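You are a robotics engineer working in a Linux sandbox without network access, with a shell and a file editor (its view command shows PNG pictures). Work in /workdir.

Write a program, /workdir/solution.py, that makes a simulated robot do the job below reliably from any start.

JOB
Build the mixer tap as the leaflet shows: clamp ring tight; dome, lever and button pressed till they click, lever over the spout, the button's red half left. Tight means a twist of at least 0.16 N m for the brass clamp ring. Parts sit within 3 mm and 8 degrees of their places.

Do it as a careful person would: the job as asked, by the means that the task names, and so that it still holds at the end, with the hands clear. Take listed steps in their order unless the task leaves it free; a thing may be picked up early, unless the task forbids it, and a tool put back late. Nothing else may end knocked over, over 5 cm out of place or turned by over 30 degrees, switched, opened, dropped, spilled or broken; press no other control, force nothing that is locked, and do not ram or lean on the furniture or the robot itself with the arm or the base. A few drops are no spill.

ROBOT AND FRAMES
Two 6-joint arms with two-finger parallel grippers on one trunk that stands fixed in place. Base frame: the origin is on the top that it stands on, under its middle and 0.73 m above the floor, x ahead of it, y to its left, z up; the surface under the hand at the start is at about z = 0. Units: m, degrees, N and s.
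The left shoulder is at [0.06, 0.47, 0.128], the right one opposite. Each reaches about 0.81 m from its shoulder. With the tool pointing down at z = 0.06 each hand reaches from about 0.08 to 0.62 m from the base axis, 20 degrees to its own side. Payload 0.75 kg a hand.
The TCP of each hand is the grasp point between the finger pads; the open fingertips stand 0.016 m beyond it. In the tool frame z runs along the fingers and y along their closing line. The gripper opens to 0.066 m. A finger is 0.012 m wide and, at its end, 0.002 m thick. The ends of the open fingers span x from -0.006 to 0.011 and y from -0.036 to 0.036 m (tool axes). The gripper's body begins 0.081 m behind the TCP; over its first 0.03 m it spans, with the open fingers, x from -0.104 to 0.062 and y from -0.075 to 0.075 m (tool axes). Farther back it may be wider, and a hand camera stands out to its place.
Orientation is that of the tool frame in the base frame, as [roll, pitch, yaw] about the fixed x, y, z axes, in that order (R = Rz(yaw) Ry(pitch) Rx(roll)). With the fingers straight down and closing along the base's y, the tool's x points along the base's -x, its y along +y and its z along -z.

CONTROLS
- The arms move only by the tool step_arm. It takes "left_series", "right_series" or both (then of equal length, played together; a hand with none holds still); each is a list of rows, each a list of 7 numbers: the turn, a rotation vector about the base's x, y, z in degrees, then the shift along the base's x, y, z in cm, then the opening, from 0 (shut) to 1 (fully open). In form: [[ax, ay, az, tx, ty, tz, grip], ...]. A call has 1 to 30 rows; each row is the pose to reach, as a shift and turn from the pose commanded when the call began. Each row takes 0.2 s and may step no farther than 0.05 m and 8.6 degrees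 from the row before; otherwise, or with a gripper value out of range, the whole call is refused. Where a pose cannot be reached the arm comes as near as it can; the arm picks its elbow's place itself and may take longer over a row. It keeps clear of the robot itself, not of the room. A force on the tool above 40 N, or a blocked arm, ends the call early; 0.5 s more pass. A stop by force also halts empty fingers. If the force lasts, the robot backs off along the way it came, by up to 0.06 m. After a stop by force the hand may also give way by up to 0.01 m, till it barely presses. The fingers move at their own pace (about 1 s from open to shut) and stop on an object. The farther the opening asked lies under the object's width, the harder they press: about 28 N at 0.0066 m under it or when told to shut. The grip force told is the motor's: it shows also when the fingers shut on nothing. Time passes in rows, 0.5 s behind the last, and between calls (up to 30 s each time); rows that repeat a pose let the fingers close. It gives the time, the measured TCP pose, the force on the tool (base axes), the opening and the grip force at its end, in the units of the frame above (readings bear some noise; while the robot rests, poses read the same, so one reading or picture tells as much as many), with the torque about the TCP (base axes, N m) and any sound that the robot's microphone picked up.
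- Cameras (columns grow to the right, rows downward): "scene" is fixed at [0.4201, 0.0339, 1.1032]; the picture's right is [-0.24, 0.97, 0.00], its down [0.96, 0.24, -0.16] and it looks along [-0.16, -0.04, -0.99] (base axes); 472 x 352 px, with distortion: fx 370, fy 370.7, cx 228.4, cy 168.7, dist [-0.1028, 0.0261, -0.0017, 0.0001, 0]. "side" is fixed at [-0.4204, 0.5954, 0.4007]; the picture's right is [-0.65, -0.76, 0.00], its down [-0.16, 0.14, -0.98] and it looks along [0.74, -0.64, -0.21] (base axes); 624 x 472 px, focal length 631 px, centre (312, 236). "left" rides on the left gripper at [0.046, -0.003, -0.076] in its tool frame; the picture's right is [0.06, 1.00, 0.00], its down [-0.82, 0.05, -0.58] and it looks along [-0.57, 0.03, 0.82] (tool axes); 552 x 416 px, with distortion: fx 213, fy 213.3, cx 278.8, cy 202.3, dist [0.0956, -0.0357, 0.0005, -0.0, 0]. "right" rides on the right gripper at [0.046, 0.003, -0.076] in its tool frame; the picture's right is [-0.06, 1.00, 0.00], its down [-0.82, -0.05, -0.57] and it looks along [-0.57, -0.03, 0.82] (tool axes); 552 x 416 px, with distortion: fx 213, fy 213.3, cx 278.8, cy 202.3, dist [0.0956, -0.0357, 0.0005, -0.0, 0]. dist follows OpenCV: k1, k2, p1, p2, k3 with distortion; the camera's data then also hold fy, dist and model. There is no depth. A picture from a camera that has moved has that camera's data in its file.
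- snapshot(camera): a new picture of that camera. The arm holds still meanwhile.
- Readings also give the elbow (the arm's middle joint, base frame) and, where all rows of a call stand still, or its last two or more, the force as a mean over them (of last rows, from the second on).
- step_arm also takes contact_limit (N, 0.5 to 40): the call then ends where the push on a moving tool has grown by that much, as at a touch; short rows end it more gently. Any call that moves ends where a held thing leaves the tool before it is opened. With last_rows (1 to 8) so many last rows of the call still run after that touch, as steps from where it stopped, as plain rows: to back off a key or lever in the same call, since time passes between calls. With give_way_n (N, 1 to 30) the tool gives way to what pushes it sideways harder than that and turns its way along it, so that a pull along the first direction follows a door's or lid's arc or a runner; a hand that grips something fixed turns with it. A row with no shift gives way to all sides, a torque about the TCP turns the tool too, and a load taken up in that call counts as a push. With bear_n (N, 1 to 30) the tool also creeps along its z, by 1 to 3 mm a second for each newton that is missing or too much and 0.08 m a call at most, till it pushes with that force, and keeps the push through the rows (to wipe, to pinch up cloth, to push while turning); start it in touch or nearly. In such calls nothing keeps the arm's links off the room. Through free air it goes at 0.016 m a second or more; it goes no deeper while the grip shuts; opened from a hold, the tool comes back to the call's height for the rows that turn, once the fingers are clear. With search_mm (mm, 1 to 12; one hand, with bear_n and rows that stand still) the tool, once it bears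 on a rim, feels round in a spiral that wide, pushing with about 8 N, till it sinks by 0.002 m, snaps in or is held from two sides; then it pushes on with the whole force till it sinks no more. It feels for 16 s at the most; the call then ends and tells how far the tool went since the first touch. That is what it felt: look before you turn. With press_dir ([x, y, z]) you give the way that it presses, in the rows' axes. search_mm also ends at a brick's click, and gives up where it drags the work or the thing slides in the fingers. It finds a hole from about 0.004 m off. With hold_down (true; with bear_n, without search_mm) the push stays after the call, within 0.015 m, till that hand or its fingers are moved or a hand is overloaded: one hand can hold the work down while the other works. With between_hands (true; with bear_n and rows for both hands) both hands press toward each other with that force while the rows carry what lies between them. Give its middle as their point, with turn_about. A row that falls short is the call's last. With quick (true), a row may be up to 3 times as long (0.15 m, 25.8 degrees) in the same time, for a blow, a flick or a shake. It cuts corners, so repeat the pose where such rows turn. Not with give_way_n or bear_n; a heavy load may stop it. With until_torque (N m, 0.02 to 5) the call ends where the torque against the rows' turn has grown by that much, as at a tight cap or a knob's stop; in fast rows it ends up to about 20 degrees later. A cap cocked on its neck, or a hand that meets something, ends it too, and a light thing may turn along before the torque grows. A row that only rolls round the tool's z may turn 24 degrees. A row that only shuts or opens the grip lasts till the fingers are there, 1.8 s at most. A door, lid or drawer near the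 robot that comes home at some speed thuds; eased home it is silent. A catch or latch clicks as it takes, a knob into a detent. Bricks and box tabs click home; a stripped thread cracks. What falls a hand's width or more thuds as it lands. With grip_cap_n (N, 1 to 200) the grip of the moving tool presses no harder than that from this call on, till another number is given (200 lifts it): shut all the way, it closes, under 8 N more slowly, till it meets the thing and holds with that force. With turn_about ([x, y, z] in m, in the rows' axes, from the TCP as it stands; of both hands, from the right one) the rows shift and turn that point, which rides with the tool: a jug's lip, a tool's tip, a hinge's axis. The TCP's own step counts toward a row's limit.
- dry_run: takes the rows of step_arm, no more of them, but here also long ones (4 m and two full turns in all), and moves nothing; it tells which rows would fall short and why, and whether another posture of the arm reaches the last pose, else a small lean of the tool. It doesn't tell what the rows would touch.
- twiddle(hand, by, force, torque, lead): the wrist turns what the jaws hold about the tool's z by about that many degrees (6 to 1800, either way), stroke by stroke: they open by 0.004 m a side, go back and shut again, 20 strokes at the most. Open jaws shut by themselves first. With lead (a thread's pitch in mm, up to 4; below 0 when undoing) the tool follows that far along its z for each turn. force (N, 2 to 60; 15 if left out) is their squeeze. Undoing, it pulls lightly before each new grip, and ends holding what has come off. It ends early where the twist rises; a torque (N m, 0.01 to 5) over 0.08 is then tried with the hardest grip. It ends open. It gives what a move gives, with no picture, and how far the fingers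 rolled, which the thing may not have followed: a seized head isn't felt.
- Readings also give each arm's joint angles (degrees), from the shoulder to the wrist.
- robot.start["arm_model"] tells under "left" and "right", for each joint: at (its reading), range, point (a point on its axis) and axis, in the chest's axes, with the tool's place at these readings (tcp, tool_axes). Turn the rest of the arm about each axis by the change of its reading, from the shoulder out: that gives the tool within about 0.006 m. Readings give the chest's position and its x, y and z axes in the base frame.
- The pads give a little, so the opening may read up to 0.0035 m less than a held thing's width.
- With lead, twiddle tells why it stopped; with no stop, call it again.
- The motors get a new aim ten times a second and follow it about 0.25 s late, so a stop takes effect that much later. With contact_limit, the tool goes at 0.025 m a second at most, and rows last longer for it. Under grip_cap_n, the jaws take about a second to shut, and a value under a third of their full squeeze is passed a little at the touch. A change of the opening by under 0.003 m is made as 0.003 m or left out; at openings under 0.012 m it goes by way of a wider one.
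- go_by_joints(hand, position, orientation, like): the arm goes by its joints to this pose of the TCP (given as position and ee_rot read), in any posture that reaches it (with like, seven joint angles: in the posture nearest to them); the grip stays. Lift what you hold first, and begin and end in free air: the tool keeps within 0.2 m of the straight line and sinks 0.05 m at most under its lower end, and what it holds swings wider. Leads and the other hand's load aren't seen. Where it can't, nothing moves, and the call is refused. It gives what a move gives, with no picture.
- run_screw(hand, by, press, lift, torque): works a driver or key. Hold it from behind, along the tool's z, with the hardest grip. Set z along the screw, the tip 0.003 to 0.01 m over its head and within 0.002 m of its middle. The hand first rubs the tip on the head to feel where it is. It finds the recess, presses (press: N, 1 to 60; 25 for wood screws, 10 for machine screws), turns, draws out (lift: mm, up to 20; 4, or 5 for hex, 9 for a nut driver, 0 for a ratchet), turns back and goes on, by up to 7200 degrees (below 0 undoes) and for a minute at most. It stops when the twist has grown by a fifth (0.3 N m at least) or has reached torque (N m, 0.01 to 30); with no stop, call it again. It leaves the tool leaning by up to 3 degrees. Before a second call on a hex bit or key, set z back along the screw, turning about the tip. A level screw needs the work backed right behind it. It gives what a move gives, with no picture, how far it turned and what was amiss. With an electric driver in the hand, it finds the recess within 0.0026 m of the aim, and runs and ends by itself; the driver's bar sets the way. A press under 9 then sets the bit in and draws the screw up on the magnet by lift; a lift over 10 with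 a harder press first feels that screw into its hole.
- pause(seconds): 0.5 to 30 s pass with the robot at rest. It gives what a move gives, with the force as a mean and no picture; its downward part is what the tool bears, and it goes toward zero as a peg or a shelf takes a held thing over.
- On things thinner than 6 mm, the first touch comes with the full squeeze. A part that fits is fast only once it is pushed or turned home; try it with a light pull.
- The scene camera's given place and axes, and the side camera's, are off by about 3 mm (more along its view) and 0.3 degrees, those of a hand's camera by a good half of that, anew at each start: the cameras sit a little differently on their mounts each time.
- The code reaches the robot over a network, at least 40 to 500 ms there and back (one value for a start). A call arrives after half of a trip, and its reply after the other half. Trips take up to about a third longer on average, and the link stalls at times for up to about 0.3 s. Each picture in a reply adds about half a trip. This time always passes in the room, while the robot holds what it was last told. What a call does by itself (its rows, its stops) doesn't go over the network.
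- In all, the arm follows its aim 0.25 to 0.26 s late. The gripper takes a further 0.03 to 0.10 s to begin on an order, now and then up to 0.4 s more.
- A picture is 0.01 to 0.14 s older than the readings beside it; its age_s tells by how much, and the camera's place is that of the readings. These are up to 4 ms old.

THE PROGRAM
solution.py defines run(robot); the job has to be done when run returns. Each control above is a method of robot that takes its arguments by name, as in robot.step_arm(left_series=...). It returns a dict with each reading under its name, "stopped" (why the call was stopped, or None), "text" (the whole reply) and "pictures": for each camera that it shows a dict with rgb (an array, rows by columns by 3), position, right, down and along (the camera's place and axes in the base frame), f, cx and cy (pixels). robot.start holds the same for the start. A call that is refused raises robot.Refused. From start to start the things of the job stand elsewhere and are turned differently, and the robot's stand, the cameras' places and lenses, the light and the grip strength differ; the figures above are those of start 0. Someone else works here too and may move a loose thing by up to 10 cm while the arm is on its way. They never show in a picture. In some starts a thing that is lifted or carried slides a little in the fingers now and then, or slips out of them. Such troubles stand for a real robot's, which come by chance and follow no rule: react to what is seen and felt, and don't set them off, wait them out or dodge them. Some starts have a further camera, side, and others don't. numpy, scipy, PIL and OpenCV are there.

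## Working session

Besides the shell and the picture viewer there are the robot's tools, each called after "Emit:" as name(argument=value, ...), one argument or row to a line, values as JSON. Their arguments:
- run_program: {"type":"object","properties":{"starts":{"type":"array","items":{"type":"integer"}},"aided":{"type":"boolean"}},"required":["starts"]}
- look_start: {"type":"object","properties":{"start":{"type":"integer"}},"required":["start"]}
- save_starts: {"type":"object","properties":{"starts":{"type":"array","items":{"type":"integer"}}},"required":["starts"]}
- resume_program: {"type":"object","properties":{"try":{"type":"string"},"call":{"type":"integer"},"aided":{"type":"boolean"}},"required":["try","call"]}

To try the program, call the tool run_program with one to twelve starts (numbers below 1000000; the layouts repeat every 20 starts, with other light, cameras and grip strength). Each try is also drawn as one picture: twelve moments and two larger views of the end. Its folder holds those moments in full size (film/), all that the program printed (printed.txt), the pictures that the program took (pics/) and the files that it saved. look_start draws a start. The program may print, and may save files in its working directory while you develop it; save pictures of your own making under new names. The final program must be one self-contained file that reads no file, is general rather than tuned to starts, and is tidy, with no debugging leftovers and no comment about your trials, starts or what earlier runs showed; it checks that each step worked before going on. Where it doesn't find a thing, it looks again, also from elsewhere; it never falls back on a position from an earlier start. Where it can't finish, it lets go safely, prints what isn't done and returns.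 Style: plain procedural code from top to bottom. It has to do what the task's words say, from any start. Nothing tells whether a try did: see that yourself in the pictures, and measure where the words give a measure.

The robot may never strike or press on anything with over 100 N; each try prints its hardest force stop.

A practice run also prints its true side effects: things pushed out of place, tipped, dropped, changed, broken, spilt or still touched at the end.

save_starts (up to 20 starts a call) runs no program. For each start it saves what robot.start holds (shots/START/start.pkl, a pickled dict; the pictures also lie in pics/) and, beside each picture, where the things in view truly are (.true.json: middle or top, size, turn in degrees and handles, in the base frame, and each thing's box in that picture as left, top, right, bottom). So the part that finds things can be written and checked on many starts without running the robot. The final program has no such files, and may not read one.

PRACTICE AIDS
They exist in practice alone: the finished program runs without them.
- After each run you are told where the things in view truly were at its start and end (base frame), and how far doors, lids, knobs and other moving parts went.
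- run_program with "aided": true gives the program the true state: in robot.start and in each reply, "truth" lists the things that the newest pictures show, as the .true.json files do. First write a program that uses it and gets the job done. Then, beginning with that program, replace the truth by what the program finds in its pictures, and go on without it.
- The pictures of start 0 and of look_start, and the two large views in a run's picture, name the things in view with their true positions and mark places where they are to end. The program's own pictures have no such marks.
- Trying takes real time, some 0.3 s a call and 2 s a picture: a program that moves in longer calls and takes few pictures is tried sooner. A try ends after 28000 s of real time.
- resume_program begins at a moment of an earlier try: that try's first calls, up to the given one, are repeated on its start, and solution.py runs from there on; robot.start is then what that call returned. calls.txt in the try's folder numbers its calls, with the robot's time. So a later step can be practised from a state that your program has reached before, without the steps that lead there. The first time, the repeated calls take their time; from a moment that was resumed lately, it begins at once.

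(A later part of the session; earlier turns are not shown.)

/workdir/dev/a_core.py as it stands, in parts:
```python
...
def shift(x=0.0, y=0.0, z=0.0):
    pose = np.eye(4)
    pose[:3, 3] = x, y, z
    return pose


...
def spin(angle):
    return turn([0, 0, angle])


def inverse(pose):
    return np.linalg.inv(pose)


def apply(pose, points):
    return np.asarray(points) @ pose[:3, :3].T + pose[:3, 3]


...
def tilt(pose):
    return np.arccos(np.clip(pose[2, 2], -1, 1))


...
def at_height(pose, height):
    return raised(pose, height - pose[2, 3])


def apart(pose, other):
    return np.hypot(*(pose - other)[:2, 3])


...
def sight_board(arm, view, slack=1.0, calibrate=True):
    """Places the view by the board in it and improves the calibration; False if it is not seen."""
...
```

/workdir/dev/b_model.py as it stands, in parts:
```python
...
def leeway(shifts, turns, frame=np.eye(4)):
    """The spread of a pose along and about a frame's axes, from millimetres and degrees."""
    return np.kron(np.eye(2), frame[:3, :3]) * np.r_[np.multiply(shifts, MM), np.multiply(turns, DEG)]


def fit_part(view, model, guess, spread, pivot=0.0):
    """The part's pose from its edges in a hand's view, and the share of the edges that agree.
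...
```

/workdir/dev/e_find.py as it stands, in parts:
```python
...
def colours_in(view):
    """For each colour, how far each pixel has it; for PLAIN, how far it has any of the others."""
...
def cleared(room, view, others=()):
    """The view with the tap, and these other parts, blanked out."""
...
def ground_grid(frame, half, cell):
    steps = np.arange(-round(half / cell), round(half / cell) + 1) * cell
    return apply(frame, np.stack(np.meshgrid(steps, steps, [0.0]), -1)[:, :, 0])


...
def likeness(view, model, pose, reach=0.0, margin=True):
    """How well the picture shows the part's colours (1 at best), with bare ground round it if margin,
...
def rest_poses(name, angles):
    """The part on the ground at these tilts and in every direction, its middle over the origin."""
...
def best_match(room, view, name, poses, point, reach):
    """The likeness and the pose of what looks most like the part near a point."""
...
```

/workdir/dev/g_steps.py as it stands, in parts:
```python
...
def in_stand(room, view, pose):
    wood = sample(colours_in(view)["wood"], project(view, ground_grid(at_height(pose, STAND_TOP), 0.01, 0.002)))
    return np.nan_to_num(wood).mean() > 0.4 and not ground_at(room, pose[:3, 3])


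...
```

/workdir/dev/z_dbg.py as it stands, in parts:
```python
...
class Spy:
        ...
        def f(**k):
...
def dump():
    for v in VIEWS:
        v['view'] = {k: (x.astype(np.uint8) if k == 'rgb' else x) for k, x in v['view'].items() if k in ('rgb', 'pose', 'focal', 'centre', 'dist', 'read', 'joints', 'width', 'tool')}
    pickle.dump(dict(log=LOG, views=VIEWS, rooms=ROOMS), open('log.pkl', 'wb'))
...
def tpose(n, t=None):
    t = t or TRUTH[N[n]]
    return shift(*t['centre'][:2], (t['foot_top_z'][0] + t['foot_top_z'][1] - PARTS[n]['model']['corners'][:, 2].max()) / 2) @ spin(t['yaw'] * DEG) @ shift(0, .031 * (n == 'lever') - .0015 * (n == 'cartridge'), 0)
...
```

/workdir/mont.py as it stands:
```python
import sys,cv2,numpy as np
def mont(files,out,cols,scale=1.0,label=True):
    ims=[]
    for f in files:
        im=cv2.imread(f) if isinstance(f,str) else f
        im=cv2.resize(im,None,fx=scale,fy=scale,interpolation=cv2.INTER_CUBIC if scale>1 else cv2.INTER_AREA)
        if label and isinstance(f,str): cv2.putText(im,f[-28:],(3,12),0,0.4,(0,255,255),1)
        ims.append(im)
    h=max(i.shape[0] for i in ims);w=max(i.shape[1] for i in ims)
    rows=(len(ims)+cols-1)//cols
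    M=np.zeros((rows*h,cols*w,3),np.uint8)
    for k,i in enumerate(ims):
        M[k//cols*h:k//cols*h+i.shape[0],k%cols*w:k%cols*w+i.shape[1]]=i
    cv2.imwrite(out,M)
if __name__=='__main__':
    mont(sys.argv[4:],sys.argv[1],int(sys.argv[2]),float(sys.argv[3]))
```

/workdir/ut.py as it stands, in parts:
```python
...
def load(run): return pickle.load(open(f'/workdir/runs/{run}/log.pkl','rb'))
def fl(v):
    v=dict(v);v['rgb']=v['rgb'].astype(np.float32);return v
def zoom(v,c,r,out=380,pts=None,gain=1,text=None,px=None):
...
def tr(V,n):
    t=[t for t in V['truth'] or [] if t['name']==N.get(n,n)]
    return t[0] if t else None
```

Emit:
run_program(
  starts=[0],
  aided=true,
)

```text
start 0: the program ran to its end; ended at 3741 s after 1150 calls; force stops 0; side effects: none; picture: runs/018_start0/film.png
truly, at the start (base frame, m): rubber foot seal middle [0.458, -0.016, 0.004], turned 137.0 degrees; tap cartridge middle [0.458, 0.241, 0.031], turned -145.0 degrees; red limiter ring middle [0.373, 0.17, 0.005], turned -56.0 degrees; pop-up waste rod middle [0.415, -0.2, 0.049], turned -90.0 degrees; brass clamp ring middle [0.213, 0.379, 0.01], turned -87.0 degrees; chrome dome middle [0.246, -0.185, 0.018], turned -20.0 degrees; tap lever middle [0.348, -0.364, 0.015], turned -176.0 degrees; hot and cold button middle [0.415, -0.29, 0.007], turned 70.0 degrees; mixer tap leaflet middle [0.612, 0.02, 0.133], turned -87.0 degrees
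truly, at the end (base frame, m): rubber foot seal middle [0.458, -0.016, 0.004], turned 137.0 degrees; tap cartridge middle [0.458, 0.241, 0.031], turned -145.0 degrees; red limiter ring middle [0.373, 0.17, 0.005], turned -56.0 degrees; pop-up waste rod middle [0.415, -0.2, 0.049], turned -90.0 degrees; brass clamp ring middle [0.213, 0.379, 0.01], turned -87.0 degrees; chrome dome middle [0.246, -0.185, 0.018], turned -20.0 degrees; tap lever middle [0.348, -0.364, 0.015], turned -176.0 degrees; hot and cold button middle [0.415, -0.29, 0.007], turned 70.0 degrees; mixer tap leaflet middle [0.612, 0.02, 0.133], turned -87.0 degrees
0 1.1
50 57.2
100 113.3
150 169.5
200 225.6
250 281.8
300 337.9
350 394.1
400 450.2
450 506.4
500 562.5
550 618.6
600 674.8
650 730.9
700 787.1
750 843.2
800 899.3
850 955.4
900 1011.6
950 1067.7
1000 1123.8
1050 1204.4
1100 2485.7
end 3741.2
```

```bash
cd /workdir && cat > t1.py <<'E'
from ut import *
import multiprocessing as mp
def job(run):
    L=load(run);out=[]
    rod=None
    for V in L['views']:
        if rod is None and tr(V,'waste rod'): rod=tr(V,'waste rod')['centre']
    for V in L['views']:
        a=V.get('arm')
        if not a or not a.get('held') or 'anchor' not in a['held']: continue
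        h=a['held'];n=h['name'];t=tr(V,n)
        if t is None or a['width']<.004: continue
        v=fl(V['view']);spec=PARTS[n]
        nb=apart(v['tool'],a['tap'])<.07 and sight_board(a,v,calibrate=False)
        guess=v['tool']@h['anchor']
        frame = guess @ spin(np.arctan2(-h["anchor"][1, 0], h["anchor"][1, 1]))
        turning=4 if n=='lever' else .1
        near=fit_part(v,spec['model'],guess,leeway((0.7, 0.5, 2), (1, 1.3, turning), frame),spec['pad'])
        far=fit_part(v,spec['model'],guess,leeway((4, 0.6, 4), (1.5, 8, 2 * turning), frame),spec['pad'])
        m=[(f[1],likeness(v,spec['model'],f[0],margin=False)[0][0]) for f in (near,far)]
        W=a['tap']@inverse(shift(rod[0]-.08,rod[1]+.2));T=W@tpose(n,t);hh=shift(*spec['model']['middle'])
        e=[(p@hh-T@hh)[:3,3]/MM for p in (guess,near[0],far[0])]
        out.append((run,V['call'],n,nb,t['tilt'],[tilt(p)/DEG for p in (guess,near[0],far[0])],e,m))
    return out
runs=[r.split('/')[1] for r in sorted(glob.glob('runs/01[1-4]_*/log.pkl'))]
with mp.Pool(2) as p: R=sum(p.map(job,runs),[])
pickle.dump(R,open('H.pkl','wb'))
for n in PARTS:
    r=[x for x in R if x[2]==n and x[3]]
    if not r: continue
    E=np.array([x[6] for x in r]);T=np.array([np.array(x[5])-x[4] for x in r]);M=np.array([x[7] for x in r])
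    print(n,len(r),'lat rms',np.sqrt((E[:,:,:2]**2).sum(2).mean(0)),'z rms',np.sqrt((E[:,:,2]**2).mean(0)),'z mean',E[:,:,2].mean(0),'tilt rms',np.sqrt((T**2).mean(0)),'dmerit',np.percentile(M[:,1].sum(1)-M[:,0].sum(1),[10,50,90,100])*100)
for x in R:
    if sum(x[7][1])-sum(x[7][0])>.12 or (x[3] and np.linalg.norm(x[6][1][:2])>2.2): print(x[0],x[1],x[2],int(x[3]),'tilt',x[4],np.array(x[5]),*x[6],np.array(x[7]).ravel()*100)
E
python3 t1.py | tr -s ' ' | cut -c1-200
```

```text
foot seal 56 lat rms [0.9 0.8 2.1] z rms [0.9 0.8 2.8] z mean [-0.7 -0.1 -1.4] tilt rms [3.1 3.1 6.1] dmerit [-7.2 9.9 27.9 44.3]
cartridge 21 lat rms [9.5 9.3 8.1] z rms [5.4 5.4 5.4] z mean [-2.1 -2.2 -2.3] tilt rms [21.8 21.9 19.6] dmerit [-2.3 3.1 26.5 82.9]
clamp ring 23 lat rms [0.7 0.5 0.7] z rms [1.5 0.9 1. ] z mean [-0.6 0.9 0.7] tilt rms [1.8 2. 2.1] dmerit [-1.7 -0.1 1.2 12.7]
dome 21 lat rms [1.5 0.8 0.9] z rms [1.3 1.3 1.4] z mean [-0.2 1. 1.4] tilt rms [1.9 1.5 0.7] dmerit [-0.7 2.5 21.9 29.9]
limiter ring 33 lat rms [1.2 0.8 0.9] z rms [1.1 0.9 0.8] z mean [ 0.9 0.6 -0.6] tilt rms [0.8 0.9 1.9] dmerit [ 1. 22.7 26.7 28.7]
lever 11 lat rms [2.6 1.9 3.9] z rms [1.4 2.1 2.3] z mean [-0.8 -1. -1.1] tilt rms [1. 1.4 8.2] dmerit [-9.4 2.8 8. 20.5]
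button 7 lat rms [1.7 1.8 2.2] z rms [0.4 1.3 1.9] z mean [ 0. -1.1 -1.7] tilt rms [0.6 0.5 0.8] dmerit [-4.4 -1.9 2.5 5.2]
waste rod 9 lat rms [1. 1.1 4.6] z rms [0.5 1.5 2.5] z mean [-0.2 0.6 -1.5] tilt rms [0.5 0.9 3.8] dmerit [-7.1 2.9 17.9 29.9]
014_start1 47 foot seal 0 tilt 1 [0.7 1.4 2.7] [ 0.3 -1. 0.1] [ 0.9 -1.3 0.5] [ 3.2 -3.8 -2.6] [42.5 91.8 74.2 96. ]
014_start1 50 foot seal 1 tilt 2 [1. 0.4 4.5] [ 0.4 -0.6 0. ] [ 0.9 -1. 0.4] [ 3.5 -3.4 -2.6] [40.3 91.7 75.8 95.4]
014_start1 54 foot seal 1 tilt 1 [0.8 0.3 2.9] [ 0.2 -0.3 -0.6] [ 0.9 -0.4 -0.1] [ 2.8 -2.5 -2.6] [54.1 89.8 63.8 92.9]
014_start1 60 foot seal 1 tilt 2 [0.7 0.9 1. ] [-0.4 -0.7 -0.1] [-0.1 -0.3 0.3] [ 2.6 -3.5 -2.5] [43.8 90. 75.4 95.9]
014_start1 234 dome 0 tilt 1 [1.1 0.5 1.5] [ 0.5 -2.9 -0.1] [ 0.3 -1.9 0.7] [-0.3 -0. 1.6] [42.4 71.3 66.2 70.9]
014_start1 258 dome 1 tilt 6 [2.7 2.1 5.5] [ 1.7 -2.9 -0.5] [ 0.7 -1.3 -1.7] [-0.7 0.8 1.4] [51. 75. 69.7 86.2]
014_start1 311 limiter ring 0 tilt 0 [0.5 0.5 3.6] [ 0.2 -0.7 0. ] [ 0.4 -0.6 -0.5] [ 0.3 -0.9 -0.9] [60.7 93.9 78.7 95.8]
014_start1 416 button 0 tilt 0 [1.4 1.4 1.3] [ 0.3 -0.4 -3. ] [ 0.5 -0.8 -0.7] [ 2.9 -3.8 -2.8] [51.7 51.3 84.1 53.8]
014_start12 45 foot seal 0 tilt 1 [0.3 0.4 5.6] [ 1.7 0.9 -0.8] [2.4 0. 0.2] [ 3.5 -2. -3.9] [44.4 92.5 67.4 96.8]
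014_start12 47 foot seal 1 tilt 1 [0.1 0.1 5.1] [-0.5 1.2 -0.7] [-0.4 0.1 0.4] [ 0.5 -2.2 -3.9] [44.8 82.9 62.7 86.8]
014_start12 71 foot seal 1 tilt 0 [0.5 0.5 5.9] [-0.6 1.3 -0.6] [-0.2 0.4 0.5] [-0. -0.5 -1.9] [46.7 83.3 55.6 87.5]
014_start12 86 foot seal 1 tilt 2 [0.7 0.5 3.8] [-0.3 0.8 -0.4] [ 0.2 -0.1 0. ] [ 0.5 -1.2 -2.4] [43. 84.6 54.1 87.4]
014_start12 96 foot seal 1 tilt 2 [0.7 0.7 3.6] [-0.8 0.5 -0.4] [-0.4 -0.5 -0.3] [-0.1 -1.4 -2.4] [43.7 84.3 58.2 87.3]
014_start12 108 foot seal 1 tilt 2 [0.5 0.3 3.5] [-0.4 0.7 -0.4] [-0. -0.3 -0.3] [ 0.4 -1.3 -2.6] [44.4 84.5 59.7 87.4]
014_start12 122 foot seal 1 tilt 3 [0.5 0.3 3.1] [-0.7 0.5 -0.1] [-0.2 -0.4 0. ] [ 0.1 -1.4 -2.2] [45.2 84.1 59.3 87.2]
014_start12 138 foot seal 1 tilt 7 [0.3 0.2 1.3] [-0.2 0.5 -0.3] [ 0.4 -1. -2.1] [ 0.6 -1.9 -3.9] [48.1 85.2 66.2 87.2]
014_start12 155 foot seal 1 tilt 10 [0.7 0.8 4.7] [-0.1 0.8 -0.6] [-0.2 1.5 -1.1] [ 0.6 -1.3 -4.1] [43.1 80. 68.5 87.5]
014_start12 166 foot seal 1 tilt 11 [0.8 0.5 4.8] [ 0.2 0.1 -0.4] [ 0.1 -0.1 -1.7] [ 0.8 -1.7 -3.3] [45.6 85.2 65.1 89.7]
014_start12 170 foot seal 1 tilt 10 [0.7 1.1 3.2] [-0.1 0.4 -0.2] [-0.4 0.3 -1.7] [ 0.5 -1.8 -4.1] [40.9 81.8 70.8 88.1]
014_start12 407 limiter ring 1 tilt 1 [0.6 0.4 4.4] [ 0.1 0.1 -0.5] [ 0.2 -0.1 -0.7] [ 0.1 -0.2 -0.5] [60.4 84.3 74.3 86.2]
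014_start14 49 foot seal 0 tilt 1 [0.7 0.4 7. ] [ 1.7 0.2 -0. ] [ 1.8 0.2 -1.4] [ 3.9 0.5 -5. ] [42.4 93.8 68.8 97.5]
014_start14 52 foot seal 1 tilt 1 [0.8 0.9 3.7] [ 0.7 0.6 -0.3] [ 0.8 0.6 -1.6] [ 2.3 3. -5.4] [45.5 85.7 64.8 89.5]
014_start14 55 foot seal 1 tilt 1 [0.5 0.8 2.7] [ 0.6 0.6 -0.4] [ 0.7 0.6 -1.5] [ 1.8 2.6 -4.8] [47.7 87.2 56.6 90.6]
014_start14 98 cartridge 0 tilt 1 [0.6 1.4 1.2] [ 2.6 -5.6 0.8] [ 2.6 -5.5 0.5] [ 0.1 -0.6 -1.6] [32.1 44.8 71.3 74.2]
014_start14 101 cartridge 1 tilt 1 [0.4 0.2 2.5] [0.4 4.8 3. ] [0.2 4.9 2.1] [ 0.1 4. -1.9] [31.2 47.2 53.9 51. ]
014_start14 103 cartridge 1 tilt 1 [ 0.5 0.5 15.5] [-0.3 5.6 3.6] [-0.5 6.1 2.7] [-0.7 2.7 5.8] [41.5 46. 47. 65.1]
014_start14 116 cartridge 1 tilt 12 [ 5.3 5.1 12. ] [ 0.6 9.5 -1.6] [ 0.6 10. -1.4] [ 0.1 -0.8 1. ] [37. 39.8 70.2 89.5]
014_start14 119 cartridge 1 tilt 17 [2.9 2.7 4.2] [ 0.1 10.5 -2.6] [-0.2 11.4 -2.8] [ 0.1 10. -4.5] [42.7 39.5 48.8 47. ]
014_start14 136 cartridge 1 tilt 27 [5.7 5.4 9.2] [ 0.6 13.9 -5.4] [ 0.4 14.1 -4.8] [ 0.1 10.4 -8.6] [33.7 39.1 54.8 62.7]
014_start14 145 cartridge 1 tilt 31 [3.8 4.2 4.6] [ 0.3 13.6 -6.3] [ 0.2 15.2 -7. ] [ 0.4 16.4 -10.6] [38.3 33.4 52.9 25.8]
014_start14 162 cartridge 1 tilt 53 [6.2 4.3 7.4] [ 2.1 21. -11.3] [ 1.8 18. -9.1] [ 1.3 17.8 -9.5] [45.7 56.6 54.7 59.4]
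014_start14 165 cartridge 1 tilt 58 [ 2.8 3.4 15. ] [ 1.4 19.8 -13.9] [ 1.5 18.9 -14.6] [ 0.6 17.4 -9.3] [51.2 48.3 42.1 60.7]
014_start14 178 cartridge 1 tilt 58 [0.7 1.1 5.4] [ 0.1 19.9 -13.7] [ -0.1 19.8 -14.8] [ -0.3 16.1 -13.6] [52. 32.8 51.8 51.8]
014_start14 358 limiter ring 0 tilt 0 [0.3 0.7 4.1] [ 0.7 0.4 -0.5] [ 0.7 -0. -1.3] [ 0.8 0.3 -1.8] [62. 91.3 72. 93.6]
014_start14 361 limiter ring 1 tilt 0 [0.2 0.4 6.8] [0.4 0.8 0.3] [ 0.4 0.4 -0.3] [ 0.3 0.4 -0.6] [59.3 88.7 68.2 92.1]
014_start14 450 lever 1 tilt 1 [0.4 0.5 6.2] [ 2.1 1.5 -1.8] [ 2.1 1.5 -1.4] [ 1.9 1.6 -0.7] [45.2 69.2 52.5 68.8]
014_start14 453 lever 1 tilt 2 [1. 0.4 5.6] [ 1.9 2.3 -2.1] [ 2. 2.3 -2. ] [ 1.9 2.5 -1.1] [44.4 67.8 49.3 67.5]
014_start14 464 lever 1 tilt 1 [1.8 2.1 8.1] [ 3.2 2.3 -1.4] [ 2.3 1.1 -3.2] [1.8 1.1 0.5] [42.8 64. 44.1 65.6]
014_start14 477 lever 1 tilt 1 [3.1 3.8 6.7] [ 3.1 2.4 -1.7] [ 2.1 1.2 -3.6] [2. 1.4 0.2] [46.5 67.1 47. 68.4]
014_start15 42 foot seal 0 tilt 1 [0.7 1.2 5.4] [ 0.9 0.6 -1. ] [ 0.9 0.3 -1.9] [ 1.5 -1. -4.4] [56.7 94.2 69.1 96.8]
014_start15 45 foot seal 1 tilt 1 [0.6 0.6 5.9] [ 0.1 0.1 -0.3] [ 0.3 0. -0.9] [ 0.4 -0.4 -2.4] [47. 86.6 60.3 90.4]
014_start15 100 cartridge 1 tilt 6 [1.7 2.8 6.9] [ 0.4 4. -1.1] [1.1 3. 1. ] [ 0.2 0.3 -0.3] [48.9 71.1 63. 70. ]
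014_start15 171 clamp ring 1 tilt 4 [0.6 1. 7.3] [-0.2 0.6 -1.6] [-0.2 0.6 0.8] [-1.6 -1.4 -2.3] [54.3 70.5 64.3 73.2]
014_start15 291 dome 1 tilt 4 [0.4 0.9 3.7] [0.8 2.6 2.9] [0.3 0.6 1.1] [-0.2 -1. 1.5] [46.6 54.5 72. 53.3]
014_start15 295 dome 1 tilt 3 [0.4 0.6 2.8] [0.5 2.2 3.1] [ 0.3 0.6 -1.4] [-0.4 -1.3 1.7] [50. 75.1 69.7 77.2]
014_start15 321 dome 1 tilt 4 [0.7 1. 3. ] [ 0.3 1. -2. ] [-0.2 -0.2 0.8] [-0.4 -0.9 1.1] [50.7 74.3 69.7 76.6]
014_start15 380 limiter ring 0 tilt 0 [0.3 0.7 4.7] [-0.9 1. 0.2] [-0.4 0.7 -0. ] [ 0.7 0.1 -1.4] [58.9 92.9 72.9 94.7]
014_start15 383 limiter ring 1 tilt 1 [0.9 0.8 3.6] [0.1 1.1 0.7] [0.1 0.3 0.4] [ 0.2 -0.9 -1.3] [57. 89.9 77.4 92.5]
014_start15 387 limiter ring 1 tilt 1 [1.3 1.2 1.9] [0.3 1. 1.4] [0.3 0.5 1.1] [ 0.4 -1.1 -0.8] [48.6 91.2 70.2 94. ]
014_start15 391 limiter ring 1 tilt 2 [0.9 0.9 2. ] [-0.4 1.4 1.5] [-0.5 0.8 1.2] [-0.3 -0.9 -0.9] [54.2 91.6 72.1 94.4]
014_start15 392 limiter ring 1 tilt 2 [0.9 0.9 2. ] [-0.4 1.4 1.4] [-0.5 0.8 1.2] [-0.3 -0.9 -0.9] [47.2 91.5 71.2 94.2]
014_start15 393 limiter ring 1 tilt 2 [0.9 0.9 2.1] [-0.4 1.3 1.4] [-0.4 0.8 1.2] [-0.3 -0.9 -0.9] [49.5 91.6 73.1 94.3]
014_start15 394 limiter ring 1 tilt 2 [0.9 0.9 2. ] [-0.4 1.3 1.4] [-0.4 0.8 1.2] [-0.3 -0.9 -0.9] [49.1 91.6 70.2 94.4]
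014_start15 395 limiter ring 1 tilt 2 [0.9 0.9 2.1] [-0.4 1.3 1.4] [-0.5 0.8 1.2] [-0.3 -1. -0.9] [47.2 91.6 73.1 94.4]
014_start15 396 limiter ring 1 tilt 2 [0.9 0.9 2.1] [-0.4 1.3 1.4] [-0.4 0.7 1.1] [-0.3 -1. -0.9] [48.1 91.8 70.2 94.4]
014_start15 397 limiter ring 1 tilt 2 [1. 1. 2.] [-0.4 1.3 1.4] [-0.4 0.6 1. ] [-0.3 -1. -0.9] [54.7 92. 69.2 94.4]
014_start15 398 limiter ring 1 tilt 2 [0.9 0.9 2. ] [-0.5 1.3 1.4] [-0.5 0.7 1.1] [-0.3 -1. -0.9] [52.8 91.9 71.2 94.6]
014_start15 399 limiter ring 1 tilt 2 [1. 0.9 2.1] [-0.4 1.3 1.4] [-0.5 0.8 1.2] [-0.3 -1. -0.9] [50. 91.5 70.2 94.3]
014_start15 400 limiter ring 1 tilt 2 [1. 0.9 2. ] [-0.5 1.3 1.4] [-0.5 0.7 1.1] [-0.3 -1. -0.9] [46.7 91.7 72.1 94.3]
014_start15 401 limiter ring 1 tilt 2 [1. 0.9 2. ] [-0.5 1.3 1.4] [-0.5 0.7 1.1] [-0.3 -1. -0.9] [49.1 91.5 72.1 94.2]
014_start15 402 limiter ring 1 tilt 2 [1. 0.9 1.9] [-0.5 1.3 1.4] [-0.5 0.7 1.1] [-0.3 -1. -0.9] [50.9 91.7 72.1 94.3]
014_start15 403 limiter ring 1 tilt 2 [1. 0.9 1.9] [-0.5 1.3 1.4] [-0.5 0.7 1.1] [-0.4 -0.9 -0.9] [49.5 91.8 70.2 94.4]
014_start15 404 limiter ring 1 tilt 2 [1. 0.9 1.9] [-0.5 1.3 1.4] [-0.4 0.7 1.1] [-0.3 -1. -0.9] [50. 91.8 70.2 94.4]
014_start15 405 limiter ring 1 tilt 2 [1. 0.9 2. ] [-0.5 1.3 1.4] [-0.5 0.8 1.1] [-0.3 -1. -0.9] [48.1 91.7 70.2 94.6]
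014_start15 406 limiter ring 1 tilt 2 [1. 0.9 1.9] [-0.5 1.3 1.4] [-0.5 0.7 1.1] [-0.4 -1. -0.9] [50.9 91.8 70.2 94.3]
014_start15 407 limiter ring 1 tilt 2 [1. 0.9 1.9] [-0.5 1.3 1.4] [-0.5 0.7 1.1] [-0.3 -1. -0.9] [50.9 91.8 71.2 94.4]
014_start15 408 limiter ring 1 tilt 2 [1. 0.9 1.9] [-0.5 1.3 1.4] [-0.4 0.6 1.1] [-0.3 -1. -0.9] [48.1 92.1 70.2 94.6]
014_start15 409 limiter ring 1 tilt 2 [1. 0.9 1.9] [-0.5 1.2 1.4] [-0.5 0.6 1.1] [-0.4 -1.1 -1. ] [49.1 92. 74. 94.4]
014_start6 42 foot seal 0 tilt 1 [0.5 1. 6.3] [ 1.6 -0.7 -1.1] [ 2.6 -1. -0.7] [ 4.4 -1.2 -3.8] [49.6 92.5 67.9 96.2]
014_start6 138 foot seal 1 tilt 1 [0.6 0.3 7. ] [-0.1 0.3 -1.4] [ 0.2 -0.2 -0.1] [ 0.4 -0.6 -1.8] [43.1 83.4 54.1 87. ]
014_start6 147 foot seal 1 tilt 2 [1.2 1.2 5.2] [-0.6 1. -1.2] [-0.8 0.2 -0. ] [ 0.4 -1.4 -3.5] [55.5 84. 71.9 86.8]
014_start6 167 foot seal 1 tilt 1 [0.5 0.3 7. ] [-0.7 0.2 -1.5] [-0.4 -0.4 -0.3] [-0.2 -1.1 -2.5] [45.3 84.5 57. 88.5]
014_start8 44 foot seal 0 tilt 0 [0.1 0.7 4.6] [0.4 0.6 0. ] [ 0.9 0.2 -0.4] [ 1.7 -0.3 -2.3] [61.8 94. 72.8 96.5]
014_start8 52 foot seal 1 tilt 1 [1.7 1.5 4. ] [-0.7 0.5 0.3] [-0.6 0.1 0.3] [-0.3 -0.1 -1.1] [53.3 85.6 66.2 88.5]
014_start8 62 foot seal 1 tilt 1 [1.6 1.6 4.6] [-0.2 0.1 0.2] [-0.2 -0.3 -0.1] [ 1.8 -2.8 -5.9] [40.1 84.1 81.6 86.9]
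014_start8 72 foot seal 1 tilt 1 [1.5 1.5 4.9] [-0.2 -0.2 -0. ] [-0.3 -0.7 -0.4] [ 1.8 -3.1 -6.1] [48.2 83.3 76.6 86.6]
014_start8 83 foot seal 1 tilt 0 [1.9 1.3 4. ] [-0.5 -0.5 -0.7] [-0.5 -0.8 -0.1] [ 0.2 -2. -3.1] [40.1 86.7 59.7 88.6]
014_start8 309 limiter ring 1 tilt 3 [2.7 2.8 3.7] [-0.3 0.3 0.1] [-0.2 -0.2 0.3] [-0.2 -0.2 -0.1] [61.8 89.7 72.5 91.9]
014_start8 324 lever 0 tilt 1 [0.5 0.7 3.3] [ 0.2 1.3 -1. ] [-0.1 2.2 1. ] [-0.5 3.3 -0.3] [41.5 57.7 51.7 59.5]
014_start8 327 lever 1 tilt 1 [0.9 0.7 3.7] [ 0.8 -0.3 -1.7] [ 1. -0.2 1.1] [ 0.8 -0.4 1.5] [42.5 48.9 44.4 67.4]
014_start8 433 waste rod 0 tilt 1 [0.8 2.3 6.5] [-1.1 1. -1. ] [-1.8 1.6 1.8] [-2.8 4.2 1.5] [52.4 84.2 59. 95.3]
014_start8 435 waste rod 1 tilt 3 [2.4 3. 1. ] [ 0.8 0.1 -0.6] [0.1 0.1 2.3] [-2.8 -1.7 0. ] [70.5 49.1 78.4 56. ]
014_start8 438 waste rod 1 tilt 1 [1.1 1.2 2.9] [ 1.8 -0.1 -0.6] [ 1.2 -0.2 2.2] [-1.5 -1.9 -0.2] [67.6 59.3 84.5 72.4]
014_start8 445 waste rod 1 tilt 2 [1.4 1.7 4. ] [ 0.7 -0. -0.4] [0.6 0.1 2.3] [-3.7 -2.5 2. ] [55.2 58.6 71.8 56.1]
```

```bash
cd /workdir && for r in runs/01[1-4]_*; do echo "== $r"; grep -E "STEP|dip|sunk|SETBACK|pressed" $r/trace.txt | sed 's/^\[[0-9]*\] //' | cut -c1-60 | tr '\n' ';' | sed 's/STEP/\n /g' | tail -n +3 | cut -c1-330; echo; done
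```

```text
== runs/011_start2

== runs/011_start22

== runs/012_start2

== runs/013_start0

== runs/013_start2

== runs/014_start1

== runs/014_start12

== runs/014_start14

== runs/014_start15

== runs/014_start6

== runs/014_start8
```

```bash
cd /workdir && head -30 runs/014_start1/trace.txt | cut -c1-120;  for r in runs/014_*; do echo "== $r"; grep -E "===|---|dip|sunk|SETBACK|pressed" $r/trace.txt | sed 's/^\[[0-9]*\] //' | cut -c1-40 | tr '\n' ';' | cut -c1-1300; echo; done
```

```text
[32] locate foot seal [0.534, 0.051, 0.004] 113.0 0
[32] plan left 2.4432 lean 25.0 yaws -45.0 -45.0
[34] sight 0.6214 ERR [ 0.6 -0.8  0.2] yaw 0 | true [149.   1.   0.] tilt 0
[36] sight 0.587 ERR [ 0.7 -1.   0.2] yaw 0 | true [149.   1.   0.] tilt 0
[47] held 0.4148 [ 0.5 -0.1  0.5  0.4  0.6 -0. ] ERR [ 0.9 -1.1  0.6] yaw 0 | true [148.  -1.  35.] tilt 1
[50] held 0.4179 [ 0.4 -0.2  0.5  0.4  0.5  0. ] ERR [ 0.8 -0.8  0.6] yaw 0 | true [  0.   -4.  133.5] tilt 2
[54] held 0.5333 [ 0.6  0.1  0.6  0.3  0.5 -0. ] ERR [ 0.9 -0.2  0. ] yaw 0 | true [ -1.    1.  119.5] tilt 1
[60] held 0.4307 [ 0.5  0.5  0.3 -0.2 -0.4 -0. ] ERR [ 0.1 -0.4  0.2] yaw 0 | true [  0.    1.  109.5] tilt 2
[60] dip 0.11 4.1
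[64] seated 0.5612 [-0.2  0.5  1.1 -0.4 -0.5  0. ] ERR [-0.3 -0.4  0.6] yaw 0 | true [  0.    1.  109.5] tilt 2
[64] seated 0.5 [ 0.6 -0.4  0.  -0.  -0.1  0. ] ERR [ 0.6 -1.4 -0.5] yaw 0 | true [  0.    1.  109.5] tilt 2
[67] locate cartridge [0.348, 0.382, 0.031] 97.0 0
[67] plan left 0.9683 lean 10.0 yaws -83.0 90.0
[69] sight 0.8458 ERR [0.6 0.  0. ] yaw 0 | true [-35.5 332.2   0. ] tilt 0
[72] sight 0.7983 ERR [ 0.5 -0.2  0.1] yaw 2 | true [-35.5 332.2   0. ] tilt 0
[81] held 0.6875 [ 0.   0.5  0.5  0.2 -0.1 -0. ] ERR [ 0.3 -0.5  1.4] yaw -0 | true [-37.5 333.2  41. ] tilt 0
[84] held 0.484 [-1.1 -2.  -0.7 -1.6  1.4  0. ] ERR [-0.1 -0.5  0.4] yaw -0 | true [  1.5  -4.  141.5] tilt 1
[87] held 0.6595 [ 0.2 -0.8 -0.9 -0.5  0.   0. ] ERR [0.3 0.1 0.1] yaw -0 | true [  0.5   1.  124. ] tilt 3
[109] held 0.5602 [-0.6 -2.3 -0.9 -2.1  0.5 -0. ] ERR [-0.  -0.2 -0.2] yaw 1 | true [ 0.5  1.  90. ] tilt 0
[109] dip 0.09 2.5
[113] seated 0.649 [-0.1  0.1  2.5 -0.6 -1.6  1.6] ERR [0.5 0.4 1.5] yaw 4 | true [-1.5  0.1 91. ] tilt 3
[113] seated 0.583 [-0.5  0.4  0.  -0.4 -0.7 -2.2] ERR [ 0.6  0.6 -1. ] yaw -0 | true [-1.5  0.1 91. ] tilt 3
[115] locate clamp ring [0.298, 0.276, 0.01] -21.0 0
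[115] plan left 0.8844 lean 10.0 yaws -45.0 -45.0
[117] sight 0.8373 ERR [0.7 0.2 0.1] yaw 0 | true [-87. 226.   0.] tilt 0
[121] sight 0.8503 ERR [0.8 0.2 0.2] yaw 0 | true [-87. 226.   0.] tilt 0
[129] held 0.7719 [ 0.2 -0.   1.1 -0.6 -0.8 -0. ] ERR [ 0.6 -0.   0.3] yaw 0 | true [-86. 227.  45.] tilt 0
[132] held 0.731 [ 0.1 -0.1  1.2 -0.7 -0.7 -0. ] ERR [-0.4 -0.6  1.1] yaw 0 | true [ -2.   1. 170.] tilt 0
[140] held 0.6959 [ 0.1  0.   1.2 -0.3 -0.6  0. ] ERR [-0.1 -0.4  1. ] yaw 0 | true [ -1.   0. 122.] tilt 3
[150] held 0.5146 [-0.2  0.3  1.8  1.1  1.8 -0. ] ERR [-0.4 -0.3  1.5] yaw 0 | true [ -1.    2.  113.5] tilt 3
== runs/014_start1
dip 0.11 4.1;dip 0.09 2.5;dip 0.115 3.1;dip 0.1188 0.6;sunk 0.1075;pressed 0.1042 1;SETBACK limiter ring it has moved;dip 0.1428 -1.3;SETBACK lever it is not in the fingers;SETBACK lever it is not in the fingers;SETBACK lever it is not in the fingers;SETBACK lever it is not in the fingers;SETBACK lever it is not in the fingers;

== runs/014_start12
dip 0.1114 5.5;dip 0.1116 4.6;dip 0.111 5.1;dip 0.1115 5.2;dip 0.1121 4.7;dip 0.1123 6.0;dip 0.1106 4.1;dip 0.1106 2.6;dip 0.1099 2.0;dip 0.0914 0.7;dip 0.1123 -0.8;dip 0.1196 -1.8;sunk 0.1026;pressed 0.0974 1;dip 0.1455 0.5;sunk 0.1337;dip 0.141 0.8;sunk 0.1385;pressed 0.1379 1;dip 0.1629 6.1;pressed 0.1612 1;dip 0.0531 -2.5;sunk 0.0426;

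== runs/014_start14
dip 0.1097 4.3;SETBACK cartridge it is not in the finge;dip 0.1075 3.3;dip 0.1064 -2.6;dip 0.1057 -1.1;dip 0.0858 -1.5;dip 0.1139 -0.1;dip 0.126 4.3;dip 0.1182 -1.3;sunk 0.1027;pressed 0.1019 1;dip 0.1458 0.8;sunk 0.1341;SETBACK lever stopped in row 1 (right ha;SETBACK lever it is not in the fingers;SETBACK lever stopped in row 1 (right ha;SETBACK lever stopped in row 3 (right ha;dip 0.1426 -2.8;dip 0.1398 -1.1;pressed 0.1225 0;dip 0.1597 -0.3;pressed 0.1556 0;dip 0.0542 -1.3;sunk 0.0434;

== runs/014_start15
dip 0.1094 6.7;dip 0.0992 -2.0;sunk 0.1003;dip 0.116 6.2;dip 0.1158 5.2;dip 0.1158 5.1;dip 0.1157 7.0;dip 0.1153 4.7;sunk 0.1153;SETBACK dome stopped in row 4 (left hand;SETBACK dome it has moved;dip 0.1253 0.2;dip 0.1246 -0.1;dip 0.1218 1.5;sunk 0.1064;pressed 0.104 0;dip 0.1559 5.6;dip 0.1559 5.6;dip 0.1559 5.6;dip 0.1559 5.6;dip 0.1559 5.6;dip 0.1559 5.6;dip 0.1559 5.6;dip 0.1559 5.6;dip 0.1559 5.6;dip 0.1559 5.6;SETBACK limiter ring it does not go in;

== runs/014_start6
dip 0.1113 6.5;dip 0.1116 6.0;dip 0.1109 4.2;dip 0.1115 5.2;dip 0.1125 8.9;dip 0.1117 4.1;dip 0.113 4.5;dip 0.1114 6.8;dip 0.1126 5.7;dip 0.1117 6.1;SETBACK foot seal it does not go in;

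== runs/014_start8
dip 0.112 5.8;dip 0.1118 5.2;dip 0.1102 4.4;dip 0.0911 -3.4;dip 0.1126 0.8;dip 0.1216 -0.3;sunk 0.1032;pressed 0.1008 1;dip 0.1453 -0.4;sunk 0.1357;dip 0.1406 0.1;sunk 0.1382;pressed 0.135 1;dip 0.1616 3.6;pressed 0.16 1;dip 0.0517 0.3;sunk 0.0365;
```

```bash
cd /workdir && cat > t1.py <<'E'
from ut import *
L=load('017_start66');V={v['call']:v for v in L['views']}
room=L['rooms']['foot seal'][1]
print(np.array(room['stands'])*1000, {k:p[:3,3]*1000 for k,p in room['places'].items()},room['tap'][:3,3]*1000)
room['places'].pop('waste rod')
ims=[]
for c in (33,35,39,41):
    if c not in V: continue
    v=fl(V[c]['view'])
    P=room['tap']@shift(.08,-.2,.004)
    w=cleared(room,v,room['places'])
    s,p=best_match(room,w,'waste rod',rest_poses('waste rod',[0]),P[:3,3],.045)
    print(c,s,(p-P)[:3,3]*1000,in_stand(room,w,p))
    ims.append(zoom(v,apply(P,[0,0,.045]),.06,300,pts=[apply(p,ROD['corners'][::5]),ground_grid(at_height(p, STAND_TOP), 0.01, 0.01).reshape(-1,3)]))
    for k in (GREY,'wood',PLAIN):
        u=dict(v,rgb=np.repeat(colours_in(w)[k][...,None],3,2)*255);ims.append(zoom(u,apply(P,[0,0,.045]),.06,300))
mont(ims,'v/m.png',4,1)
E
python3 t1.py
```

```text
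[[ 270.  -147.  1570.8   23.    16.     0.    12. ]
 [ 186.  -137.     0.    14.    23.     0.    12. ]] {'clamp ring': array([316.,   7.,   0.]), 'limiter ring': array([228.5, 218.5,   0. ]), 'dome': array([-79.5, -74.5,   0. ]), 'lever': array([-286. , -364.5,    0. ]), 'cartridge': array([252.5, 281.5,   0. ]), 'foot seal': array([236., 425.,   0.]), 'button': array([  73., -224.,    0.]), 'waste rod': array([-268.7, -388.8,    3. ])} [186.4  53.2   0. ]
33 0.4161877283936261 [0. 0. 0.] True
35 0.240901489382996 [44.5 44.5  0. ] False
39 0.3852567147856431 [0. 0. 0.] True
41 0.24758614337282364 [45. 45.  0.] False
```

View /workdir/v/m.png

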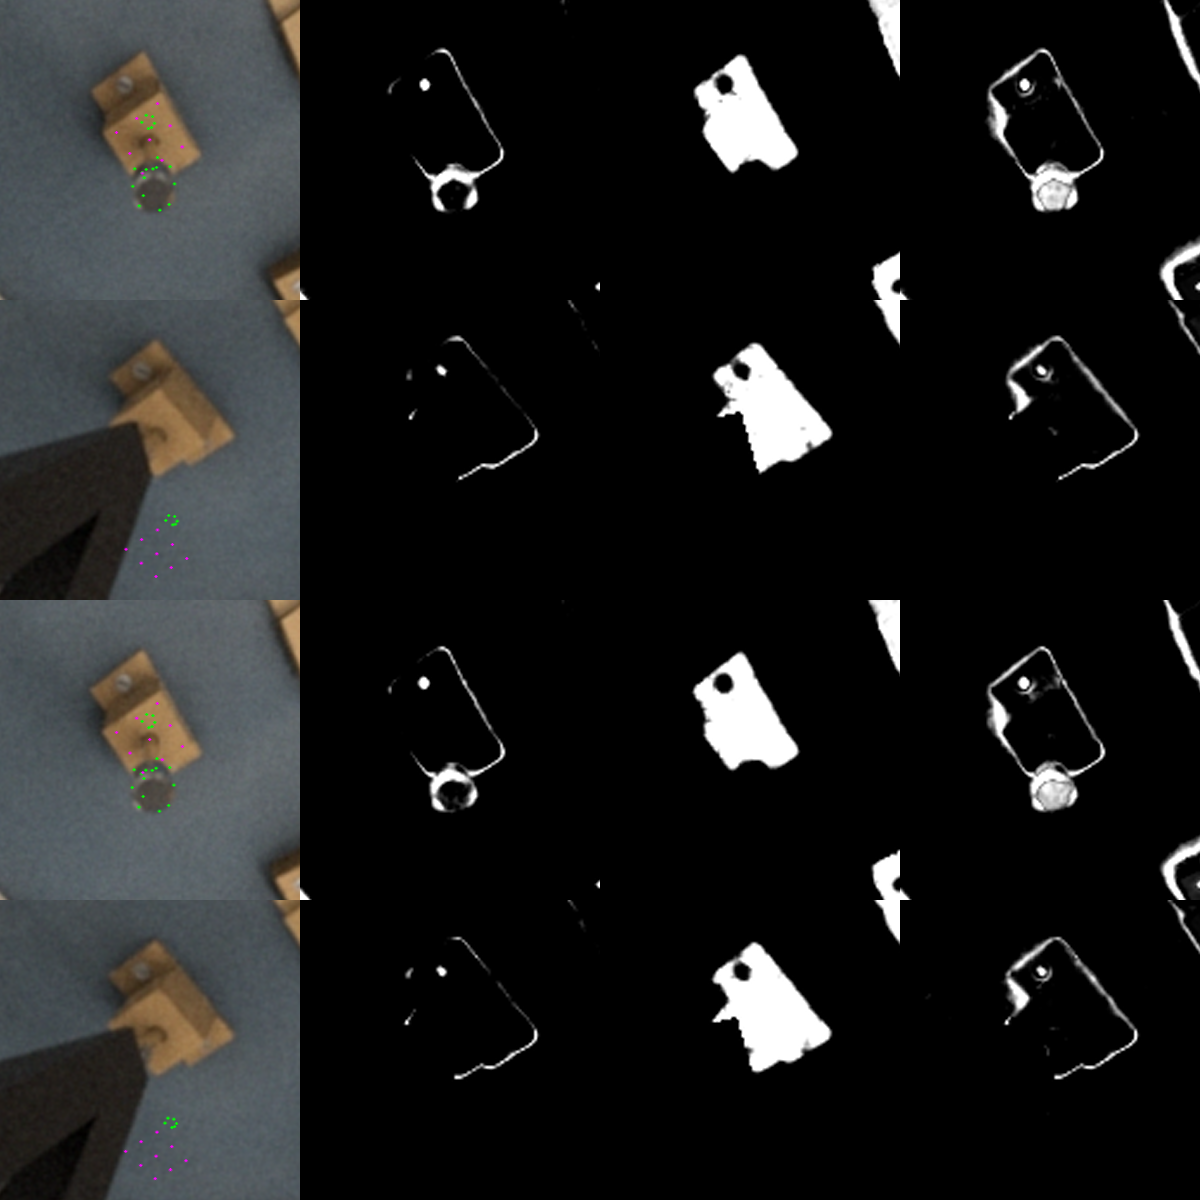

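```bash
cd /workdir && ls runs/017_start61/pics | grep -E "^0(1|2|6|7).*png" | tr '\n' ' '; cat > t1.py <<'E'
from ut import *
ims=[]
import glob
for f in sorted(glob.glob('runs/017_start61/pics/0[2467]*_left.png')):
    if int(f.split('/')[-1][:3]) not in (25,27,29,31,68,73): continue
    v=dict(rgb=cv2.imread(f)[...,::-1].astype(np.float32))
    ims.append(zoom(v,(279,190),90,250,text=f[-12:]))
    u=dict(v,rgb=np.stack([colours_in(v)[k] for k in (DARK,BRASS,GREY)],2)*255);ims.append(zoom(u,(279,190),90,250))
mont(ims,'v/m.png',4,1)
E
python3 t1.py
```

```text
010_right.png 013_right.png 015_right.png 018_right.png 020_right.png 021_left.png 025_left.png 028_left.png 063_left.png 067_left.png 072_left.png 
```

View /workdir/v/m.png

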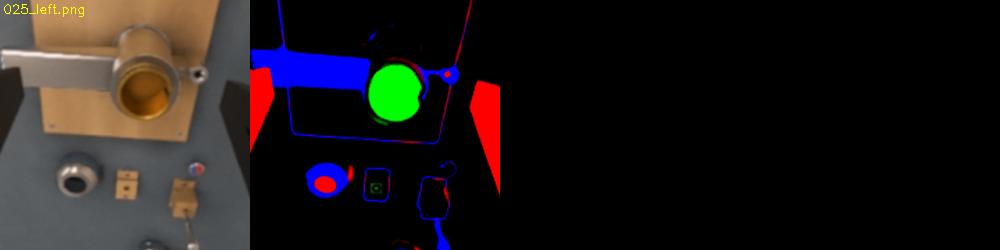

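```bash
cd /workdir && ls runs/017_start61/pics | grep -E "^0(7|8|9).*png" | tr '\n' ' '; ls runs/017_start61/pics | sort -n | tail -1; sed -i 's/0\[2467\]/0[789]/; s/not in (25,27,29,31,68,73)/>93/' t1.py; python3 t1.py
```

```text
072_left.png 083_left.png 089_left.png 091_left.png 094_scene.png 096_right.png 099_right.png 1048_right.png
```

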